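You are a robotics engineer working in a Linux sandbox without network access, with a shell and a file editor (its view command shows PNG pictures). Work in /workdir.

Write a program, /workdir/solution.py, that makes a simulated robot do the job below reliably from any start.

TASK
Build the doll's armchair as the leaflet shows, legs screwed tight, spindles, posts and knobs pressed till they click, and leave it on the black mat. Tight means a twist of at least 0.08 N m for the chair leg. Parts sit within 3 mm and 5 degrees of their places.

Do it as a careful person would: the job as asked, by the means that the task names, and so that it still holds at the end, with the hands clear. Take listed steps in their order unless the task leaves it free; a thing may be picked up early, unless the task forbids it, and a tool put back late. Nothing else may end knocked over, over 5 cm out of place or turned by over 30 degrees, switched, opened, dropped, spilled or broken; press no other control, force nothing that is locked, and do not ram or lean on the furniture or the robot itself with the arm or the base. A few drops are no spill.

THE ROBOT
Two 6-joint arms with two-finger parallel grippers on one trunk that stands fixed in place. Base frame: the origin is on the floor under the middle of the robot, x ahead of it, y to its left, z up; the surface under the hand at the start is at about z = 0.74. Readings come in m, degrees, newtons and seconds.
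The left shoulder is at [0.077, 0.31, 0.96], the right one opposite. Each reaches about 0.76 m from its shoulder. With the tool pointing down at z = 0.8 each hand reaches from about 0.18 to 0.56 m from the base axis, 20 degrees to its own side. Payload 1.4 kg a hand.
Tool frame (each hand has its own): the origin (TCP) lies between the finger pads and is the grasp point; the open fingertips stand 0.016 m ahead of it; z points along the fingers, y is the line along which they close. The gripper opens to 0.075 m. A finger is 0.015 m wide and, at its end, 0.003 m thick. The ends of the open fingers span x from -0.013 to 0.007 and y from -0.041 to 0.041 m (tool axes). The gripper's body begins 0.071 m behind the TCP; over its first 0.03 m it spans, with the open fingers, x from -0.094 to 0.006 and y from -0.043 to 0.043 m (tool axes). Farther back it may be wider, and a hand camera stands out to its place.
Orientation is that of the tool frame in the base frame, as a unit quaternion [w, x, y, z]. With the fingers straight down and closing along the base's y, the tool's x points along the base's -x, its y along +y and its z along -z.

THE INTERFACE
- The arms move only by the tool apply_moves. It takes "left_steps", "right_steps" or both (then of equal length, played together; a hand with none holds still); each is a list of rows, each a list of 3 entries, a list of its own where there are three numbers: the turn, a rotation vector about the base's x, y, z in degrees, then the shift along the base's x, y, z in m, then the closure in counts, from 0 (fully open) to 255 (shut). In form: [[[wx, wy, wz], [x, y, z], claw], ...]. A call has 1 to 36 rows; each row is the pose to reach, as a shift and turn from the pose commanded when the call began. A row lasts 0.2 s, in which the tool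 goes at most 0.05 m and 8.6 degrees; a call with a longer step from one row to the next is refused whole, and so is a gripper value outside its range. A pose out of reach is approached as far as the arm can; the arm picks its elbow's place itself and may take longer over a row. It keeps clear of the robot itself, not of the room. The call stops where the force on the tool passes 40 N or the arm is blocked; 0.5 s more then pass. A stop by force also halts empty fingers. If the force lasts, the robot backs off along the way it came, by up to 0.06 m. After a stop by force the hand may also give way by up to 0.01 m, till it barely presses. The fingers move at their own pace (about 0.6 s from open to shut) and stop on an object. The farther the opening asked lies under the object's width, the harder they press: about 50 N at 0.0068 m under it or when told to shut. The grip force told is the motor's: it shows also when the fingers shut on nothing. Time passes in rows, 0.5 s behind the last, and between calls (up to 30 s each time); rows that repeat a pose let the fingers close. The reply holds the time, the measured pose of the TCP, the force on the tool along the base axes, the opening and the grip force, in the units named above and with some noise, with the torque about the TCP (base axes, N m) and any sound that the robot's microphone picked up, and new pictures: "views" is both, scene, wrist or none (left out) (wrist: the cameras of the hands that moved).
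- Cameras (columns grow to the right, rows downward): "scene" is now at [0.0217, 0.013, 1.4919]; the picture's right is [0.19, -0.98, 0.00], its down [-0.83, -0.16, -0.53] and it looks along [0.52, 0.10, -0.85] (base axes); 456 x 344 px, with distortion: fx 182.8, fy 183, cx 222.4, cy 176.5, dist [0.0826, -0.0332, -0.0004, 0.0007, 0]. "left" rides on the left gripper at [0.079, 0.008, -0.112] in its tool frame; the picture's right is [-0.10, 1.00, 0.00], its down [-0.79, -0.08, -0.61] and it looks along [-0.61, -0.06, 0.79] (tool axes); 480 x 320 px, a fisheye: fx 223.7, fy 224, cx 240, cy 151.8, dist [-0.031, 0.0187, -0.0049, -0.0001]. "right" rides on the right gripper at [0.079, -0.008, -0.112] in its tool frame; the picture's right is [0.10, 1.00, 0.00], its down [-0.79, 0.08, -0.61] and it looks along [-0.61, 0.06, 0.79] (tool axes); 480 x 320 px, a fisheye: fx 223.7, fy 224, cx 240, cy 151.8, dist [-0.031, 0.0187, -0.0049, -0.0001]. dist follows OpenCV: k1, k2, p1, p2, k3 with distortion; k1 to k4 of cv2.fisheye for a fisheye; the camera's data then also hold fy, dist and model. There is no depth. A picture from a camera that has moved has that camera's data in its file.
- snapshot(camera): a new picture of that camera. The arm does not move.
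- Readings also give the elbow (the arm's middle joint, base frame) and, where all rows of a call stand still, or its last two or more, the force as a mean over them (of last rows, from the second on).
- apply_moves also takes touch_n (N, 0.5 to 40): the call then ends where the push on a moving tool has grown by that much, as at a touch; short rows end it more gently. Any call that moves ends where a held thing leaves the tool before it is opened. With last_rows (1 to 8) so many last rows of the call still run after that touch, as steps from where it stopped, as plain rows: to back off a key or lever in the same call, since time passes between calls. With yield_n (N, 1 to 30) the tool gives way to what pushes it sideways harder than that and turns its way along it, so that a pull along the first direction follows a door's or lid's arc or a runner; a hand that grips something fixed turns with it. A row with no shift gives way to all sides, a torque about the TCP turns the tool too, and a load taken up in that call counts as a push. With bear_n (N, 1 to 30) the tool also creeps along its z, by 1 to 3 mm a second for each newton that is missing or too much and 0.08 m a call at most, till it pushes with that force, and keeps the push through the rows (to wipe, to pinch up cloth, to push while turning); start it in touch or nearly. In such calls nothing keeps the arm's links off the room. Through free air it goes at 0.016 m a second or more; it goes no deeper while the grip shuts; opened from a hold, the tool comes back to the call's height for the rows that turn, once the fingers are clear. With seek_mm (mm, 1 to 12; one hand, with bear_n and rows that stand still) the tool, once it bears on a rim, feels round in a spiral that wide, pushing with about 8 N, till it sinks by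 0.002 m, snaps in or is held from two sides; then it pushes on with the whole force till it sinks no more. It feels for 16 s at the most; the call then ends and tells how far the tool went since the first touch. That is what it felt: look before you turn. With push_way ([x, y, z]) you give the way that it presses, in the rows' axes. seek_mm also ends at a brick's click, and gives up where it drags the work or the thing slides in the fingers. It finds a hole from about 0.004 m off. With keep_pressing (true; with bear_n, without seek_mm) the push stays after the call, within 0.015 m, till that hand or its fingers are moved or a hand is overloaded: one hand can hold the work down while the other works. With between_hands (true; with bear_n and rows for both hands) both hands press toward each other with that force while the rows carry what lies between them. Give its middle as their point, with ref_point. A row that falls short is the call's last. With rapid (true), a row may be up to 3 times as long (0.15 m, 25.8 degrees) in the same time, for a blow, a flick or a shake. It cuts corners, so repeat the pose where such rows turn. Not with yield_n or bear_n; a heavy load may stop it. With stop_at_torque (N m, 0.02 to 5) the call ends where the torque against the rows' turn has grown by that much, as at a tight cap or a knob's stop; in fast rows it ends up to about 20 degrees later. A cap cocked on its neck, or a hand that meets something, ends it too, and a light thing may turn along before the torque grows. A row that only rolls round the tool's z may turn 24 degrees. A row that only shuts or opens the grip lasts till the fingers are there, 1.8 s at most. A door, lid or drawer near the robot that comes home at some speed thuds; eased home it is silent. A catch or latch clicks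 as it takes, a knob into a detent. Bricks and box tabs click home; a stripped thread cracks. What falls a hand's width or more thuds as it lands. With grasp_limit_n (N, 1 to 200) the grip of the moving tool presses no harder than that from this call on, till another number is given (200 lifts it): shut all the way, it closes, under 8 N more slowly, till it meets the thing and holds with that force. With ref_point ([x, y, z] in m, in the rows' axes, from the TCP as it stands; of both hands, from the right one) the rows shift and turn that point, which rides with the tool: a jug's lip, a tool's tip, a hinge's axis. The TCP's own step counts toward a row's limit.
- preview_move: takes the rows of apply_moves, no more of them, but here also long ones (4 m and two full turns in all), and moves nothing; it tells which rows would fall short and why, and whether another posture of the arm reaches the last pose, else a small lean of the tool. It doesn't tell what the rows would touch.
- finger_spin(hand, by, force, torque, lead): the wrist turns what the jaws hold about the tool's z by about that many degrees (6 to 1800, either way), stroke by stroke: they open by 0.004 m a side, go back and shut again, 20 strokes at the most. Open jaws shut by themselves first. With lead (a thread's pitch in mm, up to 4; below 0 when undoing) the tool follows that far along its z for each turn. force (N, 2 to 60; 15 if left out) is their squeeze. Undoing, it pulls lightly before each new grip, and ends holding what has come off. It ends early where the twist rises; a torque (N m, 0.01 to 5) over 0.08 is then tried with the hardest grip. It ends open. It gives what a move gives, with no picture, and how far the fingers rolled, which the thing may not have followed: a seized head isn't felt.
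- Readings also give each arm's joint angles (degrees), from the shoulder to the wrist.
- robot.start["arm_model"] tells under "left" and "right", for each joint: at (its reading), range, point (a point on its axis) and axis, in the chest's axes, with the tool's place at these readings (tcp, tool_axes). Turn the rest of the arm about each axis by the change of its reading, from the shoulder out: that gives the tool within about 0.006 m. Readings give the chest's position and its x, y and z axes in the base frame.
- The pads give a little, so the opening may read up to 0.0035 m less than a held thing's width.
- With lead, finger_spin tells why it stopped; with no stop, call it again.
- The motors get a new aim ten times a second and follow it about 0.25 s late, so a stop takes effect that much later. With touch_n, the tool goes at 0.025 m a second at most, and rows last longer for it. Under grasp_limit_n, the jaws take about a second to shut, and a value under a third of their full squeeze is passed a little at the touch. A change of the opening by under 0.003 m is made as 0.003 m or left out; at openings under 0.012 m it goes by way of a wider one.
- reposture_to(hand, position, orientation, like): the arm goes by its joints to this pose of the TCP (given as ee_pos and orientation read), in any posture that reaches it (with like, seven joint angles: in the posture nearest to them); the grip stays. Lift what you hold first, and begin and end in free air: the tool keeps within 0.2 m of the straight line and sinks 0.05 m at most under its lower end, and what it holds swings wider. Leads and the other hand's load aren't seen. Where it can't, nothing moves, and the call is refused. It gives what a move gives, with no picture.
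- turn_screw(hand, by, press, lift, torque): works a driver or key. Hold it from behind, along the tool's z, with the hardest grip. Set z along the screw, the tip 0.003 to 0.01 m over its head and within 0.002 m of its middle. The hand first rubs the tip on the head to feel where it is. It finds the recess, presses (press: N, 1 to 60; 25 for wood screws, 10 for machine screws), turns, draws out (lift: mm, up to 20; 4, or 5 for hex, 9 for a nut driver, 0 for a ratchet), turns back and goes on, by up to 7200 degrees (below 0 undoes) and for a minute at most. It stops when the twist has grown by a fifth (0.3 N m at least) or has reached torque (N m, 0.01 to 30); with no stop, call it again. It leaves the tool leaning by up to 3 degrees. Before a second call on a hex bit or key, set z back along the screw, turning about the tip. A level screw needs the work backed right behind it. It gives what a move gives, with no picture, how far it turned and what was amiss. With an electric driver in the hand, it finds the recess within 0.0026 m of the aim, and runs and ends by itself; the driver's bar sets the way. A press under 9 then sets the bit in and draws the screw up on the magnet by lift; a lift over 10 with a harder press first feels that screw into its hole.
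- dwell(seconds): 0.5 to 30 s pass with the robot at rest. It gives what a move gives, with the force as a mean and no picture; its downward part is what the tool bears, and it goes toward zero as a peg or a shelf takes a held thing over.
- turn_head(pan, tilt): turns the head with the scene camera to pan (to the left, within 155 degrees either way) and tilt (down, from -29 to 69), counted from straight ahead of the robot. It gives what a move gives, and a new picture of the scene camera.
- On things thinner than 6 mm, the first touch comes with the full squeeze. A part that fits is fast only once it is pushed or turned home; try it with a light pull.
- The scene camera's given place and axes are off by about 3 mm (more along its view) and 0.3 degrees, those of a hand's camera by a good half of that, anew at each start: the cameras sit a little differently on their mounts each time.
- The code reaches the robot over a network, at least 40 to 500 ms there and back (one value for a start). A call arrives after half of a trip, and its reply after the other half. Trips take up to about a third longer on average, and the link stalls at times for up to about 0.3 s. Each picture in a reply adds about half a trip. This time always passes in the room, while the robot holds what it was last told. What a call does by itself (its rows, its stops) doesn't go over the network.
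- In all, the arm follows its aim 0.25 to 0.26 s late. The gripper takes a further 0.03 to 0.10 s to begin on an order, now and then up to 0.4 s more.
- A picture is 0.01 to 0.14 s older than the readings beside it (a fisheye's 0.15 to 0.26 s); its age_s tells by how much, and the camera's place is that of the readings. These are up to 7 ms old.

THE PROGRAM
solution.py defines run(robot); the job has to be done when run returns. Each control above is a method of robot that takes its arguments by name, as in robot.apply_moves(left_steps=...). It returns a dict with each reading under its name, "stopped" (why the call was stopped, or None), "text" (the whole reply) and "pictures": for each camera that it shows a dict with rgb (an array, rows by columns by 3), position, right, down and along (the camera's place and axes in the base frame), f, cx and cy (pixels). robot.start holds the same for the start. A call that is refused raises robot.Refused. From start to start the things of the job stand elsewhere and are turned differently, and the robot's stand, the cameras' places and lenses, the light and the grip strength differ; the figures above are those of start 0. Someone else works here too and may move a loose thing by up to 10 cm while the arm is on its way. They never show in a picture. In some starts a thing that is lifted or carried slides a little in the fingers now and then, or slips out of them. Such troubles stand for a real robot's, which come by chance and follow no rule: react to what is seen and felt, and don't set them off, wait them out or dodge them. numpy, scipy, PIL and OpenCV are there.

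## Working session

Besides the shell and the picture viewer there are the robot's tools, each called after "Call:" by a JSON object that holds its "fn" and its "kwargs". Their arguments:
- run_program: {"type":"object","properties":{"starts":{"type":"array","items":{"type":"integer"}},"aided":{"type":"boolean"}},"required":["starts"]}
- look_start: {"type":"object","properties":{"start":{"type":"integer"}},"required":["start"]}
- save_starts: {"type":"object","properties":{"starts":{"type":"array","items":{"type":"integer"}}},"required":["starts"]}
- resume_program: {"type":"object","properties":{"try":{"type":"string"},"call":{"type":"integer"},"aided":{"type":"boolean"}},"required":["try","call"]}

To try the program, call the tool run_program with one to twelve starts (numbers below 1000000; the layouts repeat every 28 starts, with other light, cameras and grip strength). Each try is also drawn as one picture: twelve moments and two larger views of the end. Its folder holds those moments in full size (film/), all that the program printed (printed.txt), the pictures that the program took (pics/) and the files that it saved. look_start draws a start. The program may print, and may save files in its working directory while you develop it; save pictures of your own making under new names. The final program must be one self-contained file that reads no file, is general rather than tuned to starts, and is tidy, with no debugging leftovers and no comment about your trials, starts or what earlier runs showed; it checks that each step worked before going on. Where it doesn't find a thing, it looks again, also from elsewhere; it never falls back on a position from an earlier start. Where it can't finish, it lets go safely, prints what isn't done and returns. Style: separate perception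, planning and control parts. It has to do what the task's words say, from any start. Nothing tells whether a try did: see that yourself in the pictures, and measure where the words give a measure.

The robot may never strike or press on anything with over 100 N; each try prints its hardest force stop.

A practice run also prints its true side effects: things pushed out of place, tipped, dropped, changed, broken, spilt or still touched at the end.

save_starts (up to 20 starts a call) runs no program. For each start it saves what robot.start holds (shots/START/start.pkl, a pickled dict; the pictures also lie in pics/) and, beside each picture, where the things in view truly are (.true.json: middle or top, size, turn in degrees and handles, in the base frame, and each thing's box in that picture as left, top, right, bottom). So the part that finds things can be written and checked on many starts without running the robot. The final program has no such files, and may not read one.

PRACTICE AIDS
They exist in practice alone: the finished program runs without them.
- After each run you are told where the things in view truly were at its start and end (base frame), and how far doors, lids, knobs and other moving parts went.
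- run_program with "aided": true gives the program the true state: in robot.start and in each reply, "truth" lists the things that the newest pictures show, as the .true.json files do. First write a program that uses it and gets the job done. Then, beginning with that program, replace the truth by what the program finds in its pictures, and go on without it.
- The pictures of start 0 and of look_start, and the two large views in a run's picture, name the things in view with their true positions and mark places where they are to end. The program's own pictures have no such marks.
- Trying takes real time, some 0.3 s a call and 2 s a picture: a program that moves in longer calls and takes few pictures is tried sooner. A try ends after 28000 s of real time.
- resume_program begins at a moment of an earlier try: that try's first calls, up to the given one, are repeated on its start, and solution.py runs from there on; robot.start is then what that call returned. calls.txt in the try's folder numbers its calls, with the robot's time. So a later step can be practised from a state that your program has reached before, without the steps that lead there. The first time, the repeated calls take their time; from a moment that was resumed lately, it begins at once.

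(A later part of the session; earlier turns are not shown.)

```bash
cd /workdir && cat src/e_planning.py; cat tools/mock.py
```

```text
# ======================================================================================
# Planning: clearances and routes.
# ======================================================================================

ROUTE_MARGIN = 0.015
SELF_MARGIN = 0.005
JOINT_LEVERS = vec(0.45, 0.45, 0.35, 0.28, 0.22, 0.12)


class Stuck(Exception):
    """A step cannot be done, or did not work."""


class NoWay(Stuck):
    """No free way to a pose was found."""


def clearance(probes, obstacles, enough=0.03):
    """For each placing of a set of balls in a stack, the least distance to any obstacle; what is beyond enough is not told apart."""
    least = np.full(len(probes), enough)
    if not probes.size:
        return least
    middles = probes[:, np.r_[probes[0, :, :3].argmin(0), probes[0, :, :3].argmax(0)], :3].mean(1)
    radius = (np.linalg.norm(probes[0, :, :3] - middles[0], axis=-1) + probes[0, :, 3]).max()
    for thing in obstacles:
        near = np.flatnonzero(thing.clearance(middles) < radius + enough)
        if len(near):
            least[near] = np.minimum(least[near], (thing.clearance(probes[near, :, :3]) - probes[near, :, 3]).min(1))
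    return least


class Space:
    """The room that one hand has to move in, at some opening and with what it holds.

    Unless others are given, the other hand counts where it is now. With bare, the load is left out.
    """

    def __init__(self, world, hand, width=None, ignoring=(), others=None, bare=False):
        self.hand = hand
        width = hand.width if width is None else width
        load = world.assembly(hand.held) if hand.held else []
        things = world.surroundings() + (world.other(hand).things if others is None else others)
        self.floor = [world.mat, world.border]
        self.obstacles = [thing for thing in things if thing not in [*load, *ignoring, *self.floor, world.bench, world.pedestal]]
        self.obstacles += [Thing("neighbours", NEIGHBOURS, np.eye(4), parent=world.station), Thing("pedestal", PEDESTAL, shift(SELF_MARGIN))]
        fingers, housing, camera = (np.vstack([carry_probes(thing.local, thing.probes) for thing in things])
                                    for things in np.split(np.array(hand.body(None, hand.q, width)[:4]), (2, 3)))
        for group in (fingers, housing, camera):
            group[:, 3] += 0.03 * np.maximum(np.linalg.norm(group[:, :3], axis=1) - 0.02, 0)
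        self.groups = [fingers, housing, camera] + [carry_probes(inverse(hand.T) @ part.T, part.probes) for part in load if not bare]
        self.error = hand.error_at(hand.q)

    def clearance(self, q, tools=None):
        """The clearance at each of a stack of joint vectors. The fingers may come nearer to the bench than the rest."""
        frames = self.hand.linkage.links(q)
        tools = frames[-1] @ self.error if tools is None else tools
        stacks = [carry_probes(tools, group) for group in self.groups]
        stacks += [carry_probes(frames[joint] @ place, shapes[0].probes[:-16:6]) for joint, place, shapes in LINKS[1:]]
        over_bench = [clearance(stack, self.floor) for stack in stacks]
        over_bench[0] += 0.005 * (over_bench[0] > -0.0005)
        on_upper_arm = carry_probes(inverse(frames[1]) @ tools, self.groups[2])
        own = clearance(on_upper_arm, [Thing("link", LINKS[0][2], np.eye(4))], 0.03 + 2 * SELF_MARGIN) - 2 * SELF_MARGIN
        return np.min(over_bench + [own] + [clearance(stack, self.obstacles) for stack in stacks], axis=0)

    def clearance_at(self, tools):
        """The clearance at each of a stack of true tool poses; negative where the arm cannot get there."""
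        q = self.hand.joints_for(tools)
        return np.where(leeway(q) > 1, self.clearance(np.nan_to_num(q), tools), -1.0)

    def withdrawal(self, T):
        """A pose straight back from T, in the plane of the pads, where the hand is well clear; None if there is none."""
        distances, angles = np.arange(0, 0.091, 0.0075), np.radians(vec(0, 25, 50, 75, -25))
        ways = T @ np.array([[shift(d * math.sin(a), 0, -d * math.cos(a)) for d in distances] for a in angles])
        room = self.clearance_at(ways.reshape(-1, 4, 4)).reshape(ways.shape[:2])
        free = np.minimum.accumulate(room[:, 1:], axis=1) > np.clip(room[0, 0] - 0.001, -0.003, 0.002)
        merit = np.minimum(room, ROUTE_MARGIN)[:, 1:] - 0.05 * np.abs(distances[1:] - 0.05) - 0.002 * np.abs(angles)[:, None]
        return ways[:, 1:][free][merit[free].argmax()] if free.any() else None

    def passes(self, a, b, room_a, room_b):
        """Whether the straight way between two joint vectors is free. Near its ends it may be as tight as they are."""
        span = length(np.radians(b - a) * JOINT_LEVERS)
        share = np.linspace(0, 1, int(span / 0.012) + 3)[1:-1]
        needed = np.minimum(ROUTE_MARGIN, np.minimum(room_a + 0.1 * span * share, room_b + 0.1 * span * (1 - share))) - 0.002
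        return all((self.clearance(a + np.outer(share[i::3], b - a)) > needed[i::3]).all() for i in range(min(3, len(share))))

    def waypoints(self, start, goal, count):
        """Postures above and around the straight way."""
        random = np.random.default_rng(count)
        share = np.clip(random.uniform(-0.3, 1.3, (count, 1)), 0, 1)
        tools = self.hand.linkage.tool(start + share * (goal - start) + random.normal(0, 1, (count, 6)) * count / 25)
        tools[:, :3, 3] += random.uniform((-0.1, -0.06, 0), (0.03, 0.06, 0.3), (count, 3)) * random.uniform(0.2, 1, (count, 1))
        q = self.hand.linkage.joints(tools)
        q[:, 3:] = np.clip(q[:, 3:], JOINT_LIMITS[3:, 0] + 6, JOINT_LIMITS[3:, 1] - 6)
        return q[leeway(q) > 4]

    def blocked_near(self, end, room, nodes):
        """For each of some joint vectors, whether the straight way to it from an end of a route is blocked right at that end."""
        spans, steps = np.linalg.norm(np.radians(nodes - end) * JOINT_LEVERS, axis=1), (0.012, 0.03, 0.06)
        return np.any([self.clearance(end + np.minimum(step / spans, 1)[:, None] * (nodes - end))
                       < min(ROUTE_MARGIN, room + 0.1 * step) - 0.002 for step in steps], axis=0)

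    def route(self, goal):
        """Joint vectors that lead to the goal on free straight ways."""
        ends = np.array([self.hand.q, goal])
        end_room = self.clearance(ends)
        if self.passes(*ends, *end_room):
            return [goal]
        for count in (100, 400):
            vias = self.waypoints(*ends, count)
            room = self.clearance(vias)
            nodes, room = np.vstack([ends, vias[room > ROUTE_MARGIN]]), np.r_[end_room, room[room > ROUTE_MARGIN]]
            cost = np.linalg.norm(np.radians(nodes[:, None] - nodes) * JOINT_LEVERS, axis=-1) + 0.02
            cost += 0.5 * (np.maximum(1.0 - origin(self.hand.linkage.tool(nodes))[:, 2], 0) + 4 * (0.03 - room))
            cost[0, 2:][self.blocked_near(ends[0], room[0], nodes[2:])] = np.inf
            cost[2:, 1][self.blocked_near(ends[1], room[1], nodes[2:])] = np.inf
            cost[0, 1], free = np.inf, set()
            for _ in range(count // 2):
                way = cheapest_way(cost, 0, 1)
                if way is None:
                    break
                for a, b in zip(way, way[1:]):
                    if (a, b) not in free and not self.passes(nodes[a], nodes[b], room[a], room[b]):
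                        cost[a, b] = np.inf
                        cost[:, b] += 0.03 * (b != 1)
                        cost[a] += 0.03 * (a != 0)
                        break
                    free.add((a, b))
                else:
                    return list(nodes[way[1:]])
        raise NoWay(f"no free way for the {self.hand.side} hand")


def cheapest_way(cost, start, goal):
    total, before = dijkstra(np.where(np.isfinite(cost), cost, 0), indices=start, return_predecessors=True)
    if not np.isfinite(total[goal]):
        return None
    way = [goal]
    while way[0] != start:
        way.insert(0, before[way[0]])
    return way
"""Kinematic stand-in for the simulator: checks logic and planning only.  usage: mock.py start [vision] [fault=kind@n,...]"""
exec(open('/workdir/tools/libw.py').read())
import copy, traceback
ALL=LEG_SEATINGS+sum(UPPER_SEATINGS,[])
class Mock:
    class Refused(Exception): pass
    def __init__(s,n,vision,faults=()):
        s.vision,s.faults,s.t,s.n,s.pics=vision,dict(faults),0.,0,0; s.rng=np.random.default_rng(n)
        s.start=pickle.load(open(f'/workdir/shots/{n%28}/start.pkl','rb')); w=s.w=true_world(n%28); s.takes=0; s.worst={}
        spots=[c for c in pickle.load(open('/workdir/worlds/knobs.pkl','rb'))[n%28][:2] if c[1]-w.station.position[1]>0.11 or c[0]-w.station.position[0]<-0.13]
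        for p in w.parts[4:6]:
            if spots: c=spots.pop(0); p.local=shift(c[0],c[1],TABLE)@turn(z=s.rng.uniform(0,360))@RESTS['knob'][0]; p.state='loose'
            else: s.scatter(p,w.station.position+(0,.25,0),0.22)
        if 'rackknob' in sys.argv:
            k=w.parts[5]; k.local=w.station.T@shift(0.136+s.rng.uniform(0.0115,0.014),s.rng.uniform(0.15,0.36))@turn(z=s.rng.uniform(0,360))@RESTS['knob'][0]; print('MOCK: knob at',k.middle.round(3),round(heading(k.T[:3,2])))
        s.cmd={h:h.linkage.tool(h.q) for h in w.hands}; s.claw={h:0 for h in w.hands}; s.leg={}; s.rig=None
        for h in w.hands: s.place(h,h.q,0.075)
        s.carried={}
    def scatter(s,p,near,within):
        w=s.w
        while True:
            c=near+s.rng.uniform(-within,within,3)
            if not w.on_bench(c,p.shapes[0].radius) or not 0.22<c[0]<0.56 or abs(c[1])>0.4: continue
            T=shift(c[0],c[1],w.floor_at(c))@turn(z=s.rng.uniform(0,360))@RESTS[p.name][0]
            if clearance(carry_probes(T[None],p.probes),[t for t in w.surroundings() if t not in (p,w.mat,w.bench,w.border)],0.05)[0]>0.025 and w.floor_at(c)==TABLE: break
        p.parent,p.local,p.state=None,T,'loose'
    def place(s,h,q,width):
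        h.q,h.width=q,width; h.local=h.linkage.tool(q); h.things=h.body(h,q,width)
    def reply(s,text=''):
        r=dict(stopped=None,text=text,time_s=s.t,pictures={})
        for h in s.w.hands:
            r.update({h.side+'_ee_pos':origin(h.T),h.side+'_orientation':np.roll(Rotation.from_matrix(h.T[:3,:3]).as_quat(),1),h.side+'_gripper_width':h.width,h.side+'_wrist_force':[0,0,0],h.side+'_ft_torque':[0,0,0]})
        return r
    def pinched(s,h):
        g=np.array([(x,y,z) for x in (-.005,0,.004) for z in (0,.006,.012) for y in np.arange(-h.width/2,h.width/2,0.0005)]); best=(0,None,0)
        for p in s.w.parts:
            if p.state=='unseen' or length(p.position-h.position)>0.25: continue
            y=g[p.clearance(carry(h.T,g))<0,1]
            if len(y)>2 and np.ptp(y)>best[0]: best=(np.ptp(y)+0.0002,p,(y.max()+y.min())/2)
        return best
    def seat_of(s,p):
        for x in ALL:
            o=carry(inverse(s.w.chair.T@x.pose),p.position)
            if x.name==p.name and length(o[:2])<0.005 and o[2]<x.mouths[0]: return x
    def drop(s,h):
        p,h.held=h.held,None; p.attach(None); x=s.seat_of(p); w=s.w
        if x: p.parent,p.local,p.state=w.chair,x.pose,'mounted'; return
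        p.state='loose'; best=None
        for rest in w.rests(p):
            a=angle_between(p.T[2,:3],rest[2,:3]) if not isinstance(p.shapes[0],Turning) else abs(p.T[2,2]-rest[2,2])
            if best is None or a<best[0]: best=(a,rest)
        k=2 if isinstance(p.shapes[0],Turning) and abs(best[1][2,2])<.9 else int(np.abs(best[1][2,:2]).argmin())
        yaw=heading(p.T[:3,k])-heading(best[1][:3,k]); m=p.middle
        if p is w.chair and best[1][2,2]>.9 and best[0]>4: p.local=lowering(p.T,h.T,lying_side(p),best[0])[0]; m=p.middle
        p.local=shift(m[0],m[1],w.floor_at(m))@turn(z=yaw)@best[1]
    def apply_moves(s,**kw):
        text=''; stopped=None
        for h in s.w.hands:
            rows=kw.get(h.side+'_steps')
            if not rows: continue
            assert 1<=len(rows)<=36; base=s.cmd[h]; last=np.zeros(6); b=next(x for x in s.rig.world.hands if x.side==h.side); servo=s.rig.servos[b]
            for r,d,claw in rows:
                assert length(vec(r)-last[:3])<=8.6 and length(vec(d)-last[3:])<=0.05; last=np.r_[r,d]; s.t+=0.2
                s.cmd[h]=pose(origin(base)+d,rotation_of(r)@base[:3,:3]); aim=h.linkage.joints(s.cmd[h]); before=h.T
                if np.isnan(aim).any(): print('MOCK: unreachable aim'); continue
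                if (len(rows)>8 and claw==s.claw[h] and (s.leg.get(h) or length(vec(r))>1e-3 and not pressing()) or r is rows[-1][0]):
                    aim=aim-servo.load(h.q); s.place(h,np.clip(h.q,aim-FRICTION,aim+FRICTION),h.width)
                if h in s.leg:
                    leg=s.leg[h]; a=-rotvec_of(h.T[:3,:3]@before[:3,:3].T)[2]; over=max(leg.turned+a-1080,0); leg.turned+=a-over
                    s.w.chair.local=turn_about(leg.position,(0,0,-over))@s.w.chair.local
                if claw!=s.claw[h]:
                    s.claw[h]=claw; width=float(np.interp(claw,(0,100,190,255),(.075,.0461,.019,0)))
                    if claw==255:
                        width,p,y=s.pinched(h)
                        if p is not None and p.name=='leg' and p.state=='mounted':
                            if servo_screwing(): s.leg[h]=p; p=None
                            else: p=s.w.chair
                        if p is not None:
                            p.attach(h); p.local=shift(y=-y)@p.local; p.state,h.held='held',p; s.takes+=1; s.carried[h]=0
                    else:
                        s.leg.pop(h,None)
                        if h.held: s.drop(h)
                    s.place(h,h.q,width)
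            if h.held:
                s.carried[h]+=1; f=s.faults.get(s.takes)
                if f=='slide' and s.carried[h]==3: h.held.local=turn(y=12)@shift(z=0.005)@h.held.local; print('MOCK: slide',h.held.name)
                if f=='slip' and s.carried[h]==3:
                    p=h.held; s.drop(h); s.place(h,h.q,0.0); stopped='slipped'; print('MOCK: slip',p.name)
                    if p is not s.w.chair: s.scatter(p,p.middle,0.15)
            if h.held and servo.push is not None and servo.push[0][2]<-10 and s.seat_of(h.held): text='heard: click'
            for name,things in () if 'fast' in sys.argv else (('hand',h.things[:4]),('load',s.w.assembly(h.held) if h.held else [])):
                own=s.w.assembly(h.held) if h.held else []
                obs=[t for t in s.w.surroundings()+s.w.other(h).things if t not in own and t is not s.leg.get(h) and (name=='hand' or t.name in('finger','housing','camera','link','leaflet'))]
                for t in things:
                    for o in obs:
                        c=clearance(carry_probes(t.T[None],t.probes),[o])[0]
                        if c<-0.0015: print(f'MOCK: touch {h.side} {t.name} - {o.name} {1000*c:.1f} at call {s.n}')
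        s.t+=0.9; s.n+=1; r=s.reply(text); r['stopped']=stopped; return r
    def turn_head(s,**k): return s.reply()
    def snapshot(s,camera):
        s.t+=0.7; s.n+=1; s.pics+=1; r=s.reply(); w=s.w; pic=dict(s.start['pictures'][camera])
        if s.faults.get(s.takes+1)=='move':
            h=w.hands[camera=='right']; near=[p for p in w.parts if p.state=='loose' and length(p.middle-h.position)<0.08]
            if near: s.scatter(near[0],near[0].middle,0.08); print('MOCK: moved',near[0].name); del s.faults[s.takes+1]
        v=w.view(camera,pic); T=v.T; pic.update(position=origin(T),right=T[:3,0],down=T[:3,1],along=T[:3,2])
        if s.vision:
            px=np.stack(np.meshgrid(*[np.arange(n) for n in v.size]),-1); rays=v.rays(px)
            rg,ti=cast(v.position,rays.reshape(-1,3),w.scene(v)); rg=rg.reshape(px.shape[:2]); ti=ti.reshape(px.shape[:2]+(3,))
            ti=np.where(np.isnan(ti),np.where(np.isfinite(rg)[...,None],(0.5,0.1,-0.25),(0.2,-0.15,0.02)),ti)+(-0.25,0.17,4.45/4)
            g=4*ti[...,2]-(ti[...,0]-ti[...,1])/3; rgb=np.exp(np.stack([g+ti[...,0],g,g-ti[...,1]],-1))
            P=rays*np.minimum(rg,3)[...,None]; nrm=unit(np.cross(np.roll(P,-1,0)-P,np.roll(P,-1,1)-P))
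            rgb=rgb*(0.75+0.25*np.abs(nrm@unit(vec(.3,.2,1))))[...,None]-6
            pic['rgb']=np.clip(cv2.GaussianBlur(rgb.astype(np.float32),(0,0),0.7)+s.rng.normal(0,1.5,rgb.shape),0,255).astype(np.uint8)
        r['pictures']={camera:pic}; return r
def pressing(): return any(f.name=='press' for f in traceback.extract_stack())
def servo_screwing(): return any(f.name=='screw' for f in traceback.extract_stack())
def blind(m):
    def twin(w,p):
        c=[t for t in m.w.parts if t.name==p.name]; return min(c,key=lambda t:length(t.middle-p.middle))
    def track(w,pictures,subjects=(),least=0):
        missing=[]
        for p in subjects:
            t=twin(w,p)
            if length(t.middle-p.middle)>0.015: missing.append(p); continue
            T=t.T
            if isinstance(p.shapes[0],Turning): T=T@turn(z=heading((inverse(T)@p.T)[:3,0]))
            p.local=T if p.parent is None else inverse(p.parent.T)@T
        return missing
    def candidates(w,p,view,near=None,within=1.):
        known=[x for x in w.parts if x is not p and x.name==p.name and x.state!='unseen']
        return [t.T for t in m.w.parts if t.name==p.name and t.state=='loose' and (t.name!='knob' or view.bares(t.middle[None],[x for x in w.scene(view) if x.name!='knob'])[0]) and all(length(t.middle-k.middle)>0.012 for k in known) and (near is None or length(t.middle-near)<within)]
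    def identify(w,p,view,guesses): p.parent,p.local,p.state=None,guesses[0],'loose'; p.doubt=p.drift(); return .9
    def survey(w,pic): w.head=m.w.head; w.station.local=m.w.station.local; w.leaflet.local=m.w.leaflet.local; return True
    World.track,World.candidates,World.identify,World.survey=track,candidates,identify,survey
    World.calibrate=lambda *a:None; World.is_gone=lambda *a:False
    World.choose_pose=lambda w,p,*a: setattr(p,'local',inverse(p.parent.T)@twin(w,p).T)
def trace(cls,*names):
    for name in names:
        def f(self,*a,_f=getattr(cls,name),_n=name,**k):
            t=time.process_time(); r0=M.t
            try: return _f(self,*a,**k)
            finally: print(f'   {_n}',*[getattr(x,'name',None) or getattr(getattr(x,'hand',None),'side','') for x in a],f'cpu {time.process_time()-t:.0f} robot {M.t-r0:.0f}',flush=True)
        setattr(cls,name,f)
if __name__=='__main__':
    n=int(sys.argv[1]); faults=[(int(x.split('@')[1]),x.split('@')[0]) for x in sys.argv[2:] if '@' in x]
    M=Mock(n,'vision' in sys.argv,faults)
    if not M.vision: blind(M)
    _init=Rig.__init__
    def init(self,*a): _init(self,*a); M.rig=self
    Rig.__init__=init
    if 'fast' in sys.argv:
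        def screw(self,leg,seating):
            t=min((p for p in M.w.parts if p.name=='leg'),key=lambda p:length(p.position-leg.position)); plan_strokes(self.world,leg); leg.local=seating.pose; leg.done=True
            M.w.chair.local=turn_about(t.position,(0,0,-M.rng.uniform(6,16)))@M.w.chair.local; self.world.track({},[self.chair]) or 0; self.chair.local=M.w.chair.T
        Fitter.screw=screw
    if 'trace' in sys.argv: trace(Job,'mount','get_ready'); trace(Fitter,'lay_down','stand_up','put_down'); trace(Finder,'search'); trace(Job,'turn_upright','clear_ground')
    if 'dump' in sys.argv:
        _c=Job.clear_away
        def c(self): open(f'/tmp/mock{n}.pkl','wb').write(dumps(self.world)); _c(self)
        Job.clear_away=c
    if 'exp' in sys.argv:
        os.makedirs('/tmp/expdir',exist_ok=True); os.chdir('/tmp/expdir'); exec(open('/workdir/tools/dbg.py').read()); STATE=None; exec(open('/workdir/exp.py').read())
    run(M); print(f'start {n}: robot {M.t:.0f}s calls {M.n} pics {M.pics} cpu {time.process_time():.0f} takes {M.takes}', 'true mounted',sum(p.state=='mounted' for p in M.w.parts),'yaw %.0f'%heading(M.w.chair.T[:3,0]),(M.w.chair.position-M.w.station.position)[:2].round(3))
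```

```bash
cd /workdir && cat src/f_grasping.py
```

```text
# ======================================================================================
# Planning: how to hold each part, where to set it down for a new grip, and where to look from.
# ======================================================================================

BACK_OFF = 0.048
LIFT = 0.035
FINGER_GAP = 0.009
RELEASE_GAP = 0.005
REGRIP_COST = 3.0
AWKWARD = 1.0
GOOD_ENOUGH = 0.25


class Grip(NamedTuple):
    """The tool's pose on a part. A grip that is not square to the part serves only to move it to a better place."""
    pose: np.ndarray
    width: float
    cost: float
    square: bool = True


class Site(NamedTuple):
    """Where a part is taken or left: its pose, how far it must rise to be free, and the fingers' gap to it."""
    pose: np.ndarray
    lift: float
    gap: float = FINGER_GAP
    cost: float = 0.0


class Move(NamedTuple):
    """One carry. The poses are the part's, turned about its axis to suit the grip."""
    hand: Hand
    grip: Grip
    source: Site
    target: Site
    last: bool


def grip_on(point, width, cost, lean, bearing=0, pad=(-2, 0, 4)):
    """The tool, leaning from a part's -z towards a bearing, with a point of its pads at a point of the part."""
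    return Grip(tool_pose(millimetres(point), bearing, lean) @ pose(-millimetres(pad)), width / 1000, cost)


def rod_grips(name, *holds):
    """Grips round a turned part. A hold is a height, a cost and some leans; the steep leans are for a part that lies."""
    shape, grips = SHAPES[name][0], []
    for height, cost, leans in holds:
        radius = 1000 * shape.radius_at(height / 1000)
        for lean in leans:
            pad = (-1, 0, 18 - radius if abs(lean) >= 60 else 4)
            grips.append(grip_on((0, 0, height), 2 * radius, cost + (abs(lean - 10) / 50) ** 2, lean, pad=pad))
    housing = Thing("housing", HOUSING, np.eye(4))
    return [grip for grip in grips if housing.clearance(carry(inverse(grip.pose), shape.probes[:, :3])).min() > 0.008]


def board_grips(points, width, bearings, leans):
    """Grips across a board, with the fingertips just above its underside."""
    return [grip_on((x, y, 2.5 + 16 * math.cos(math.radians(lean)) + 5 * math.sin(math.radians(abs(lean)))), width,
                    cost + (abs(lean - 10) / 50) ** 2, lean, bearing, pad=(0, 0, 0))
            for x, y, cost in points for lean in leans for bearing in bearings]


GRIPS = {"leg": rod_grips("leg", (56, 0, (0, 15, 30, 45, 60, 90, -90))),
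         "spindle": rod_grips("spindle", (118, 0, (-20, 10, 20, 30, 40, 50, 60)), (60, 0.3, (70, 90, -90))),
         "tall post": rod_grips("tall post", (132, 0, (-20, 10, 20, 30, 40, 50, 60)), (85, 0.3, (70, 90, -90))),
         "short post": rod_grips("short post", (64, 0, (-20, 10, 20, 30, 40, 50, 60)), (38, 0.3, (70, 90, -90))),
         "arm": board_grips([(-8, 0, 0), (-28, 0, 1), (22, 0, 1), (-48, 0, 2), (48, 0, 2)], 28, (0, 180), (-20, 0, 20, 30, 37, 43, 49)),
         "crest": board_grips([(0, 0, 0)] + mirrored([(0, 30, 1), (0, 62, 2)]), 20, (90,), (-20, 0, 20, 30, 40, 49, 60)),
         "knob": [grip_on((0, 0, 9.5), 19, ((abs(lean) - 50) / 50) ** 2, lean, pad=(-1, 0, 8.5))
                  for lean in (30, 45, 60, 75, 90, 105, 120, -60, -75, -90, -105)]}
SPINS = {name: turns(2, np.arange(0, 360, SYMMETRY[name] or 15)) for name in SHAPES}


def strain(hand, q):
    """How awkward a posture is; infinite if the arm cannot take it. Postures in which there has just been trouble count as awkward."""
    free = leeway(q)
    awkward = 3 / np.maximum(free, 1) + 0.15 * (q[..., 5] / 90) ** 2 + 0.3 * (q[..., 4] / 70) ** 2
    for shunned in hand.shunned:
        awkward += np.exp(-((q - shunned) ** 2).sum(-1) / 15 ** 2)
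    return np.where(free > 2, awkward, np.inf)


def tightness(room):
    return np.where(room > 0.001, 0.004 / np.maximum(room, 0.001), np.inf)


def stations(tools, lift):
    """For tool poses at a site: those, the poses backed off along the fingers, and the lifted ones."""
    return np.array([tools, tools @ shift(z=-BACK_OFF / 2), tools @ shift(z=-BACK_OFF), shift(z=lift / 2) @ tools, shift(z=lift) @ tools])


def posture_cost(hand, q):
    """What the postures at the stations of a site cost. At the site itself, the joints need room for corrections."""
    return strain(hand, q).max(0) + (5 / leeway(q[0]).clip(1)) ** 2


def rough_cost(hand, tools, lift):
    """About what it costs to take or leave a part with these tool poses if nothing is in the way."""
    lowest = carry(tools, millimetres([(98, 0, -100), (-94, 0, -63), (0, 43, -63), (0, -43, -63), (0, 0, 14)]))[..., 2].min(-1)
    cost = np.full(len(tools), np.inf)
    on = lowest > TABLE
    cost[on] = posture_cost(hand, hand.rough_joints(stations(tools[on], lift)[::2])) + tightness(0.03)
    return cost


def best_hold(world, part, hand, grip, site):
    """The cost of holding a part like this at a site, and the site with the turn of the part and the gap that suit best."""
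    poses = site.pose @ SPINS[part.name]
    poses, best = poses[np.isfinite(rough_cost(hand, poses @ grip.pose, site.lift))], (np.inf, site)
    tools = stations(poses @ grip.pose, site.lift)
    rough = posture_cost(hand, hand.joints_for(tools)) + tightness(0.03) if len(poses) else []
    for gap, extra in ((site.gap, 0), (0.45 * site.gap, 1.0)):
        if len(poses) and best[0] > rough.min() + extra:
            space = Space(world, hand, grip.width + 2 * gap, world.assembly(part), others=[], bare=True)
            room = space.clearance_at(tools.reshape(-1, 4, 4)).reshape(tools.shape[:2]).min(0)
            cost = rough + extra + tightness(room) - tightness(0.03)
            best = min(best, (cost.min(), site._replace(pose=poses[cost.argmin()], gap=gap)), key=lambda hold: hold[0])
    return best


def resting_places(world, part, count=30):
    """Free places on the bench where a part may be set down, in all its turns."""
    shape, sites = part.shapes[0], []
    things = [thing for thing in world.surroundings() if thing not in (part, world.mat, world.bench, world.border)]
    spots = vec([(x, y, TABLE + 0.01) for x in np.arange(0.255, 0.6, 0.035) for y in np.arange(-0.42, 0.43, 0.035)])
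    off_mat = np.abs(carry(inverse(world.station.T), spots)[:, :2]).max(1) - MAT_SIDE / 2
    spots = spots[world.on_bench(spots, shape.radius + 0.02) & (np.abs(off_mat) > min(shape.radius, 0.02))]
    room = np.min([np.linalg.norm(spots[:, None, :2] - carry(thing.T, thing.probes[:, :3])[:, :2], axis=-1).min(1)
                   for thing in things], axis=0) - shape.radius
    costs = 0.02 / np.maximum(room + 0.03, 0.001) + np.abs(spots[:, 0] - 0.35) + np.abs(np.abs(spots[:, 1]) - 0.15)
    for i in np.argsort(costs)[:count]:
        for rest in RESTS[part.name][:3 if part.name in ("leg", "knob") else 1]:
            for yaw in np.arange(0, 360, 360 if upright_turning(part, rest) else 30):
                sites.append(Site(shift(*spots[i, :2], world.floor_at(spots[i])) @ turn(z=yaw) @ rest, LIFT, cost=costs[i]))
    room = clearance(carry_probes(np.array([site.pose for site in sites]), part.probes), things)
    return [site for site, free in zip(sites, room) if free > 0.018]


def askew_grips(world, hand, part):
    """The freest grips from above on a part that lies hemmed in, whichever way it points."""
    size, along = np.ptp(part.probes[:, :3], axis=0).max(), part.T[:3, :3] @ part.lengthwise
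    points = [part.middle + share * size * along for share in ((-0.25, 0, 0.25) if size > 0.05 else (0,))]
    attitudes = list(itertools.product(range(-150, 151, 10), (-30, -20, -10, 0, 5, 10, 15, 20, 25, 35), (0, 10, -10)))
    tools = np.array([tool_pose(point, bearing, lean) @ turn(x=aslant) @ shift(-0.002) for point in points for bearing, lean, aslant in attitudes])
    tips = millimetres(mirrored([(5, 18, 16), (-5, 18, 16)]))
    rise = world.floor_at(part.middle) + 0.0025 - carry(tools, tips)[..., 2].min(1)
    tools[:, :3, 3] += tools[:, :3, 2] * (rise / tools[:, 2, 2])[:, None]
    balls = carry_probes(inverse(tools) @ part.T, part.probes)
    widths = 2 * ((np.abs(balls[..., 1]) + balls[..., 3]) * (np.abs(balls[..., 0] + 0.004) < 0.013)).max(1)
    cost = np.where(widths < 0.048, rough_cost(hand, tools, LIFT) + 10 * np.abs(tools[:, 2, 1]), np.inf)
    tools, widths, cost = (values[np.isfinite(cost)] for values in (tools, widths, cost))
    if len(tools):
        space = Space(world, hand, np.median(widths) + FINGER_GAP, [part], others=[], bare=True)
        cost += tightness(space.clearance_at(stations(tools, LIFT)[::2].reshape(-1, 4, 4)).reshape(3, -1).min(0))
    return [Grip(inverse(part.T) @ tools[i], widths[i], 4.0, False) for i in np.argsort(cost)[:4] if np.isfinite(cost[i])]


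class Holds:
    """What it costs to hold a part in each way at some sites, the first being where it is. Guesses are made exact as needed."""

    def __init__(self, world, part):
        self.world, self.part, held = world, part, part.state == "held"
        self.options = [(part.parent, part.grip._replace(pose=inverse(part.local), cost=0))] if held else []
        self.options += [(hand, grip) for hand in world.hands for grip in GRIPS[part.name]]
        if part.state == "loose":
            self.options += [(hand, grip) for hand in world.hands for grip in askew_grips(world, hand, part)]
        self.sites, self.costs, self.exact = [], np.zeros((len(self.options), 0)), {}
        self.add([Site(part.T, LIFT)])
        if held:
            self.costs[0, 0], self.costs[1:, 0], self.exact[0, 0] = -1, np.inf, self.sites[0]

    def add(self, sites):
        """Take up more sites. Gives their numbers."""
        poses = np.array([site.pose for site in sites])[:, None] @ SPINS[self.part.name]
        guesses = [rough_cost(hand, (poses @ grip.pose).reshape(-1, 4, 4), sites[0].lift).reshape(len(sites), -1).min(1)
                   + grip.cost / 2 + GOOD_ENOUGH for hand, grip in self.options]
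        self.sites, self.costs = self.sites + sites, np.hstack([self.costs, guesses])
        return np.arange(len(self.sites))[-len(sites):]

    def are_exact(self, *entries):
        """Whether the costs of these pairs of option and site are exact. If not, one more of them is made so."""
        for option, site in entries:
            if (option, site) not in self.exact:
                cost, self.exact[option, site] = best_hold(self.world, self.part, *self.options[option], self.sites[site])
                self.costs[option, site] = cost + self.options[option][1].cost / 2
                return False
        return True

    def move(self, option, site, last):
        return Move(*self.options[option], self.exact[option, 0], self.exact[option, site], last)

    def direct(self, *sites):
        """The least cost of keeping one grip at these sites, and that option."""
        while True:
            total = self.costs[:, sites].sum(1)
            if not np.isfinite(total.min()) or self.are_exact(*[(total.argmin(), site) for site in sites]):
                return total.min(), total.argmin()

    def detour(self, places, target=None, limit=np.inf):
        """The best carry to a place from which a new grip leads on, to a target if one is given; None if that costs over a limit."""
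        extra, places = vec([place.cost for place in places]), self.add(places)
        while True:
            there = self.costs[:, :1] + self.costs[:, places]
            onward = self.costs[:, places] + (0 if target is None else self.costs[:, [target]])
            total = there.min(0) + np.minimum(onward.min(0), 30 + extra) + extra
            best = total.argmin()
            first, second = there[:, best].argmin(), onward[:, best].argmin()
            if total[best] >= limit:
                return None
            if self.are_exact((first, 0), (second, target or 0), (first, places[best]), (second, places[best])):
                return self.move(first, places[best], False)


def plan_carry(world, part, target):
    """The first carry on the best way to a site: straight there, or by a place for a new grip. A held part keeps its grip."""
    holds = Holds(world, part)
    target = holds.add([target])[0]
    holds.costs[[not grip.square for _, grip in holds.options], target] = np.inf
    cost, option = holds.direct(0, target)
    if cost > REGRIP_COST + 2 and np.isfinite(holds.direct(target)[0]):
        if move := holds.detour(resting_places(world, part), target, cost - REGRIP_COST):
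            return move
    if np.isfinite(cost):
        return holds.move(option, target, True)
    if part.state == "held":
        return Move(part.parent, part.grip, Site(part.T, LIFT), Site(part.taken_from, LIFT), False)
    raise Stuck(f"no way to bring the {part.name} to its place")


def plan_clearing(world, part):
    """A carry to a better place for a loose part that the built chair would make hard to get at; None if that is of no use."""
    holds, later = Holds(world, part), world.foreseen()
    if part.state != "held" and not Holds(later, part).direct(0)[0] > holds.direct(0)[0] + 1.5:
        return None
    later.parts += [other for other in world.parts if other not in later.parts]
    return holds.detour([place for place in resting_places(later, part) if length(origin(place.pose) - world.station.position) > 0.22])


def viewpoint(world, hand, point, others=None, distance=0.2, across=None, part=None):
    """A free tool pose from which a hand's camera sees a point, or a part that is there; if a direction is given, from across that."""
    tools, costs = [], []
    for bearing, elevation, aside, reach in itertools.product(range(-120, 121, 15), (20, 35, 50, 65, 80), (-25, 0, 25), (0.85, 1.1, 1.4)):
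        T = tool_pose((0, 0, 0), bearing + aside, max(72 - elevation, 2))
        sight = tool_pose((0, 0, 0), bearing, 90 - elevation)[:3, 2]
        tools.append(pose(point - distance * reach * sight - carry(T, origin(hand.camera.local))) @ T)
        alike = 0 if across is None else math.cos(math.radians(bearing - heading(across))) ** 2
        costs.append(2 * reach + 1.5 * alike + abs(elevation - 40) / 50 + abs(aside) / 200)
    tools = np.array(tools)
    costs += strain(hand, hand.rough_joints(tools)) + 0.3 * np.linalg.norm(origin(tools) - hand.position, axis=1)
    costs[origin(tools)[:, 2] < TABLE + 0.055] = np.inf
    space = Space(world, hand, others=others)
    hiding = [thing for thing in space.obstacles if part not in thing.lineage() and thing.clearance(point[None])[0] > 0.001]
    around, best, most = point + np.outer(np.linspace(-0.005, 0.009, 5), (0, 0, 1)), None, 0
    for some in np.array_split(np.argsort(costs), 25):
        some = some[np.isfinite(costs[some])]
        for T in tools[some][space.clearance_at(tools[some]) > 0.02] if len(some) else []:
            count = in_sight(origin(T @ hand.camera.local), around, hiding).sum()
            if count == len(around):
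                return T
            if count > most:
                best, most = T, count
    return best


def plan_strokes(world, leg):
    """The hand, the grip and the widest range of turns in which a leg on its stud can be turned."""
    angles, plans = np.arange(0, 360, 5), []
    for hand, grip in itertools.product(world.hands, GRIPS["leg"][:4]):
        tools = leg.T @ turns(2, angles) @ grip.pose
        q = hand.rough_joints(np.array([tools, tools @ shift(z=-0.02)]))
        free = (leeway(q) > 4).all(0) & (np.abs(q[0, :, 4]) < 65) & (q[0, :, 2] > 44)
        space = Space(world, hand, grip.width + 2 * FINGER_GAP, [leg], others=[], bare=True)
        free[free] = space.clearance_at(tools[free]) > 0.012
        for first in np.flatnonzero(free & ~np.roll(free, 1)):
            span = angles[np.roll(free, -first).argmin() - 1]
            used = min(span, 170)
            plans.append((used / (1 + grip.cost), hand, grip, angles[first] + (span + used) / 2, used))
    for _, hand, grip, first, span in sorted(plans, key=lambda plan: -plan[0]):
        angles = [angle for angle in np.arange(first, first - span - 1, -5)
                  if leeway(hand.joints_for(leg.T @ turn(z=angle) @ grip.pose)) > 3]
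        runs = np.split(angles, np.flatnonzero(np.diff(angles) < -5) + 1)
        run = max(runs, key=len)
        if len(run) > max(4, span / 10):
            return hand, grip, run[0], run[0] - run[-1]
    raise Stuck("no room to turn a leg")


# ======================================================================================
# Planning: turning the chair over. By a leg it is laid on its side; by the seat's edge it is stood up.
# ======================================================================================

CHAIR_MIDDLE = millimetres(0, 0, -20)
HOVER = 0.01
FORK_OPENING = 0.04
SIDES = (0, 90, 180, 270)


class Turnover(NamedTuple):
    cost: float
    hand: Hand
    grip: Grip
    path: np.ndarray
    tipped: float = 0.0


def cheapest(options):
    return sorted((option for option in options if np.isfinite(option.cost)), key=lambda option: option.cost)


def hovering(world, rotations, middles):
    """Poses of the chair, turned like this and with its middle over these points, in which it just touches the mat."""
    balls = world.balls(world.chair)
    poses = rotations.copy()
    poses[..., :2, 3] = middles[..., :2] - (rotations[..., :3, :3] @ CHAIR_MIDDLE)[..., :2]
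    poses[..., 2, 3] = MAT_TOP - (rotations[..., 2, :3] @ balls[:, :3].T - balls[:, 3]).min(-1)
    return poses


def turnover_paths(world, rotvec, ends, swivels, swivel_first):
    """Paths on which the chair turns about one of its own axes, swivels about the vertical and comes to end points."""
    share = np.linspace(0, 1, 13)
    moved, tipped = np.clip([2.4 * share - 0.2, 2 * share - 1] if swivel_first else [1.2 * share - 0.1] * 2, 0, 1)
    start = carry(world.chair.T, CHAIR_MIDDLE)
    tips = np.array([pose(rotation=world.chair.T[:3, :3]) @ turn(*rotvec * part) for part in tipped])
    paths = hovering(world, turns(2, np.outer(swivels, moved)) @ tips, start + (ends - start)[:, None] * moved[:, None])
    paths[:, 0] = world.chair.T
    paths[:, 1:-1, 2, 3] += HOVER + 0.025 * (1 - tipped[1:-1]) * swivel_first
    return paths


def path_costs(hand, grip, paths):
    """How awkward it is to carry the chair along each of some paths."""
    q = hand.rough_joints(np.concatenate([paths[:, :1] @ grip.pose @ shift(z=-BACK_OFF), paths @ grip.pose], 1))
    steps = np.abs(np.diff(q, axis=1)).max((1, 2))
    return strain(hand, q).max(1) + (6 / leeway(q).min(1).clip(1)) ** 2 + np.where(steps < 50, steps / 100, np.inf)


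def is_free(world, option, exits):
    """Whether the hand and the chair touch nothing on a path, nor the hand when it is backed off at some of its poses."""
    space = Space(world, option.hand, option.grip.width + 2 * FINGER_GAP, world.assembly(world.chair), others=[], bare=True)
    tools = option.path @ option.grip.pose
    if space.clearance_at(np.concatenate([tools, tools[exits] @ shift(z=-BACK_OFF)])).min() < 0.006:
        return False
    room = clearance(carry_probes(option.path, world.balls(world.chair)), space.obstacles)
    return room[1:].min() > min(0.01, room[0] - 0.001)


def stances(world):
    """Upright poses of the chair with all its feet on the mat, and how hard the rest of the job is in each."""
    offsets = np.linspace(-0.044, 0.044, 9)
    middles = vec([world.station.position + (x, y, 0) for x in offsets for y in offsets])
    yaws = turns(2, np.arange(-75, 61, 15))
    poses = hovering(world, np.repeat(yaws, len(middles), 0), np.tile(middles, (len(yaws), 1)))
    feet = carry(inverse(world.station.T) @ poses, millimetres([(x, y, 0) for x, y in STUDS]))
    edge = MAT_SIDE / 2 - np.abs(feet[..., :2]).max((1, 2))
    poses, costs = poses[edge > 0.016][::2], 0.02 / edge[edge > 0.016][::2]
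    for seating in sum(UPPER_SEATINGS[1:], []):
        places, hardness = (poses @ seating.pose)[:, None] @ SPINS[seating.name][::3], []
        for hand, grip in itertools.product(world.hands, GRIPS[seating.name]):
            if grip.cost < AWKWARD:
                cost = rough_cost(hand, (places @ grip.pose).reshape(-1, 4, 4), seating.mouths[0] + 0.02)
                hardness.append(cost.reshape(len(poses), -1).min(1) + grip.cost + 2 * (hand is not world.hand_for(seating.name)))
        costs += np.min(hardness, axis=0).clip(0, 20) / 2
    return poses, costs


def lying_side(chair):
    """For the chair on its side: the bearing, in its own axes, of the seat's edge that is uppermost."""
    return 90 * round(heading(chair.T[2, :3]) / 90) % 360


def tipped_back(side, angle):
    """The upright chair, in its own axes, tipped so that one side rises and the feet of the other stay down."""
    return turn_about(turn(z=side)[:3, :3] @ millimetres(-70 if side % 180 else -63, 0, -118), turn(z=side - 90)[:3, 0] * angle)


def lowering(chair, tool, side, tipped):
    """The chair's pose on its four feet, and the tool's way there while the raised edge of the seat rests on one finger."""
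    poses = chair @ inverse(tipped_back(side, tipped)) @ np.array([tipped_back(side, angle) for angle in np.linspace(tipped, 0, 4)])
    edge = carry(poses, turn(z=side)[:3, 0][None] * 0.08 + (0, 0, -0.018))[:, 0]
    return poses[-1], [shift(z=tipped / 5000) @ pose(point - edge[0]) @ tool for point in edge[1:]]


def landings(world, goals, side):
    """The free ways to set the chair on two feet by one edge of its seat, the best first. Their paths are the last pose alone."""
    rim, (poses, costs), options = turn(z=side) @ shift(0.074 if side % 180 else 0.067, 0, -0.009), goals, []
    for hand in world.hands:
        space = Space(world, hand, FORK_OPENING, world.assembly(world.chair), others=[], bare=True)
        for slant, roll, tipped in itertools.product((-20, 0, 20), (90, -90), (12, 20, 24)):
            grip, tilt = Grip(rim @ turn(z=slant) @ turn(y=-90) @ turn(z=roll), 0.018, abs(slant) / 40), tipped_back(side, tipped)
            low = lowering(tilt, tilt @ grip.pose, side, tipped)[1][-1]
            tools = poses[:, None] @ np.array([tilt @ grip.pose, low, low @ shift(z=-0.035)])
            cost = costs + grip.cost + tipped / 30 + strain(hand, hand.rough_joints(tools)).max(1)
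            some = np.argsort(cost)[:min(30, np.isfinite(cost).sum())]
            room = space.clearance_at(tools[some].reshape(-1, 4, 4)).reshape(-1, 3).min(1)
            options += [Turnover(cost[i] + extra, hand, grip, poses[i:i + 1] @ tilt, tipped) for i, extra in zip(some, 2 * tightness(room - 0.004))]
    return cheapest(options)


def plan_standing(world, ways, tried=120):
    """How to stand up the chair that lies on its side, by one of the first so many landings; None if there is no way."""
    options = []
    for way in ways[:tried]:
        end = way.path[-1]
        rotvec = swing(end[2, :3], world.chair.T[2, :3])
        swivels = wrap(heading(end[:3, 0]) - heading((world.chair.T @ turn(*rotvec))[:3, 0])) + vec(0, 360, -360)
        swivels = swivels[np.abs(swivels) < 215]
        paths = turnover_paths(world, rotvec, np.tile(carry(end, CHAIR_MIDDLE), (len(swivels), 1)), swivels, True)
        costs = way.cost + path_costs(way.hand, way.grip, paths) / 2 + np.abs(swivels) / 300
        options += [way._replace(cost=cost, path=path) for cost, path in zip(costs, paths)]
    return next((option for option in cheapest(options)[:tried // 3] if is_free(world, option, [0])), None)


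def layings(world, side):
    """Ways to lay the upturned chair down with one side uppermost. It hangs from the leg that its weight tightens."""
    ends, swivels = map(vec, zip(*[(world.station.position + (x, y, 0), swivel) for x in (-0.035, 0, 0.035) for y in (-0.035, 0, 0.035)
                                   for swivel in range(-60, 61, 20)]))
    downward, axis = turn(z=side + 180)[:3, 0], turn(z=side + 90)[:3, 0]
    leg = min(LEG_SEATINGS, key=lambda seating: origin(seating.pose) @ (downward - axis))
    paths = turnover_paths(world, axis * SIDE_ANGLE, ends, swivels, False)
    costs = np.abs(swivels) / 100 + 8 * np.linalg.norm(origin(paths[:, -1])[:, :2] - world.station.position[:2], axis=1)
    options = []
    for hand, lean, bearing in itertools.product(world.hands, (-60, -45, 45, 60), range(0, 360, 30)):
        grip = grip_on((0, 0, 54), 23, 0.3 * (lean < 0), lean, bearing)
        grip = grip._replace(pose=leg.pose @ grip.pose)
        options += [Turnover(cost, hand, grip, path) for cost, path in zip(costs + grip.cost + path_costs(hand, grip, paths), paths)]
    return (option for option in cheapest(options)[:400] if is_free(world, option, [0, -1]))


def plan_laying(world, goals):
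    """How to lay the upturned chair on its side so that it can then be stood up best."""
    upturned, plans = world.chair.local, []
    for side, ways in sorted(((side, ways) for side in SIDES if (ways := landings(world, goals, side))), key=lambda item: item[1][0].cost):
        if plans and min(plan.cost for plan in plans) < ways[0].cost + 2:
            break
        tried = []
        for option in layings(world, side):
            if not any(np.allclose(option.path[-1], end) for end in tried):
                tried.append(option.path[-1])
                world.chair.local = option.path[-1]
                onward = plan_standing(world, ways)
                world.chair.local = upturned
                plans += [option._replace(cost=option.cost + onward.cost)] if onward else []
                if len(tried) == 12 or onward and len(tried) >= 4:
                    break
    if not plans:
        raise Stuck("no way to turn the chair over")
    return cheapest(plans)[0]
```

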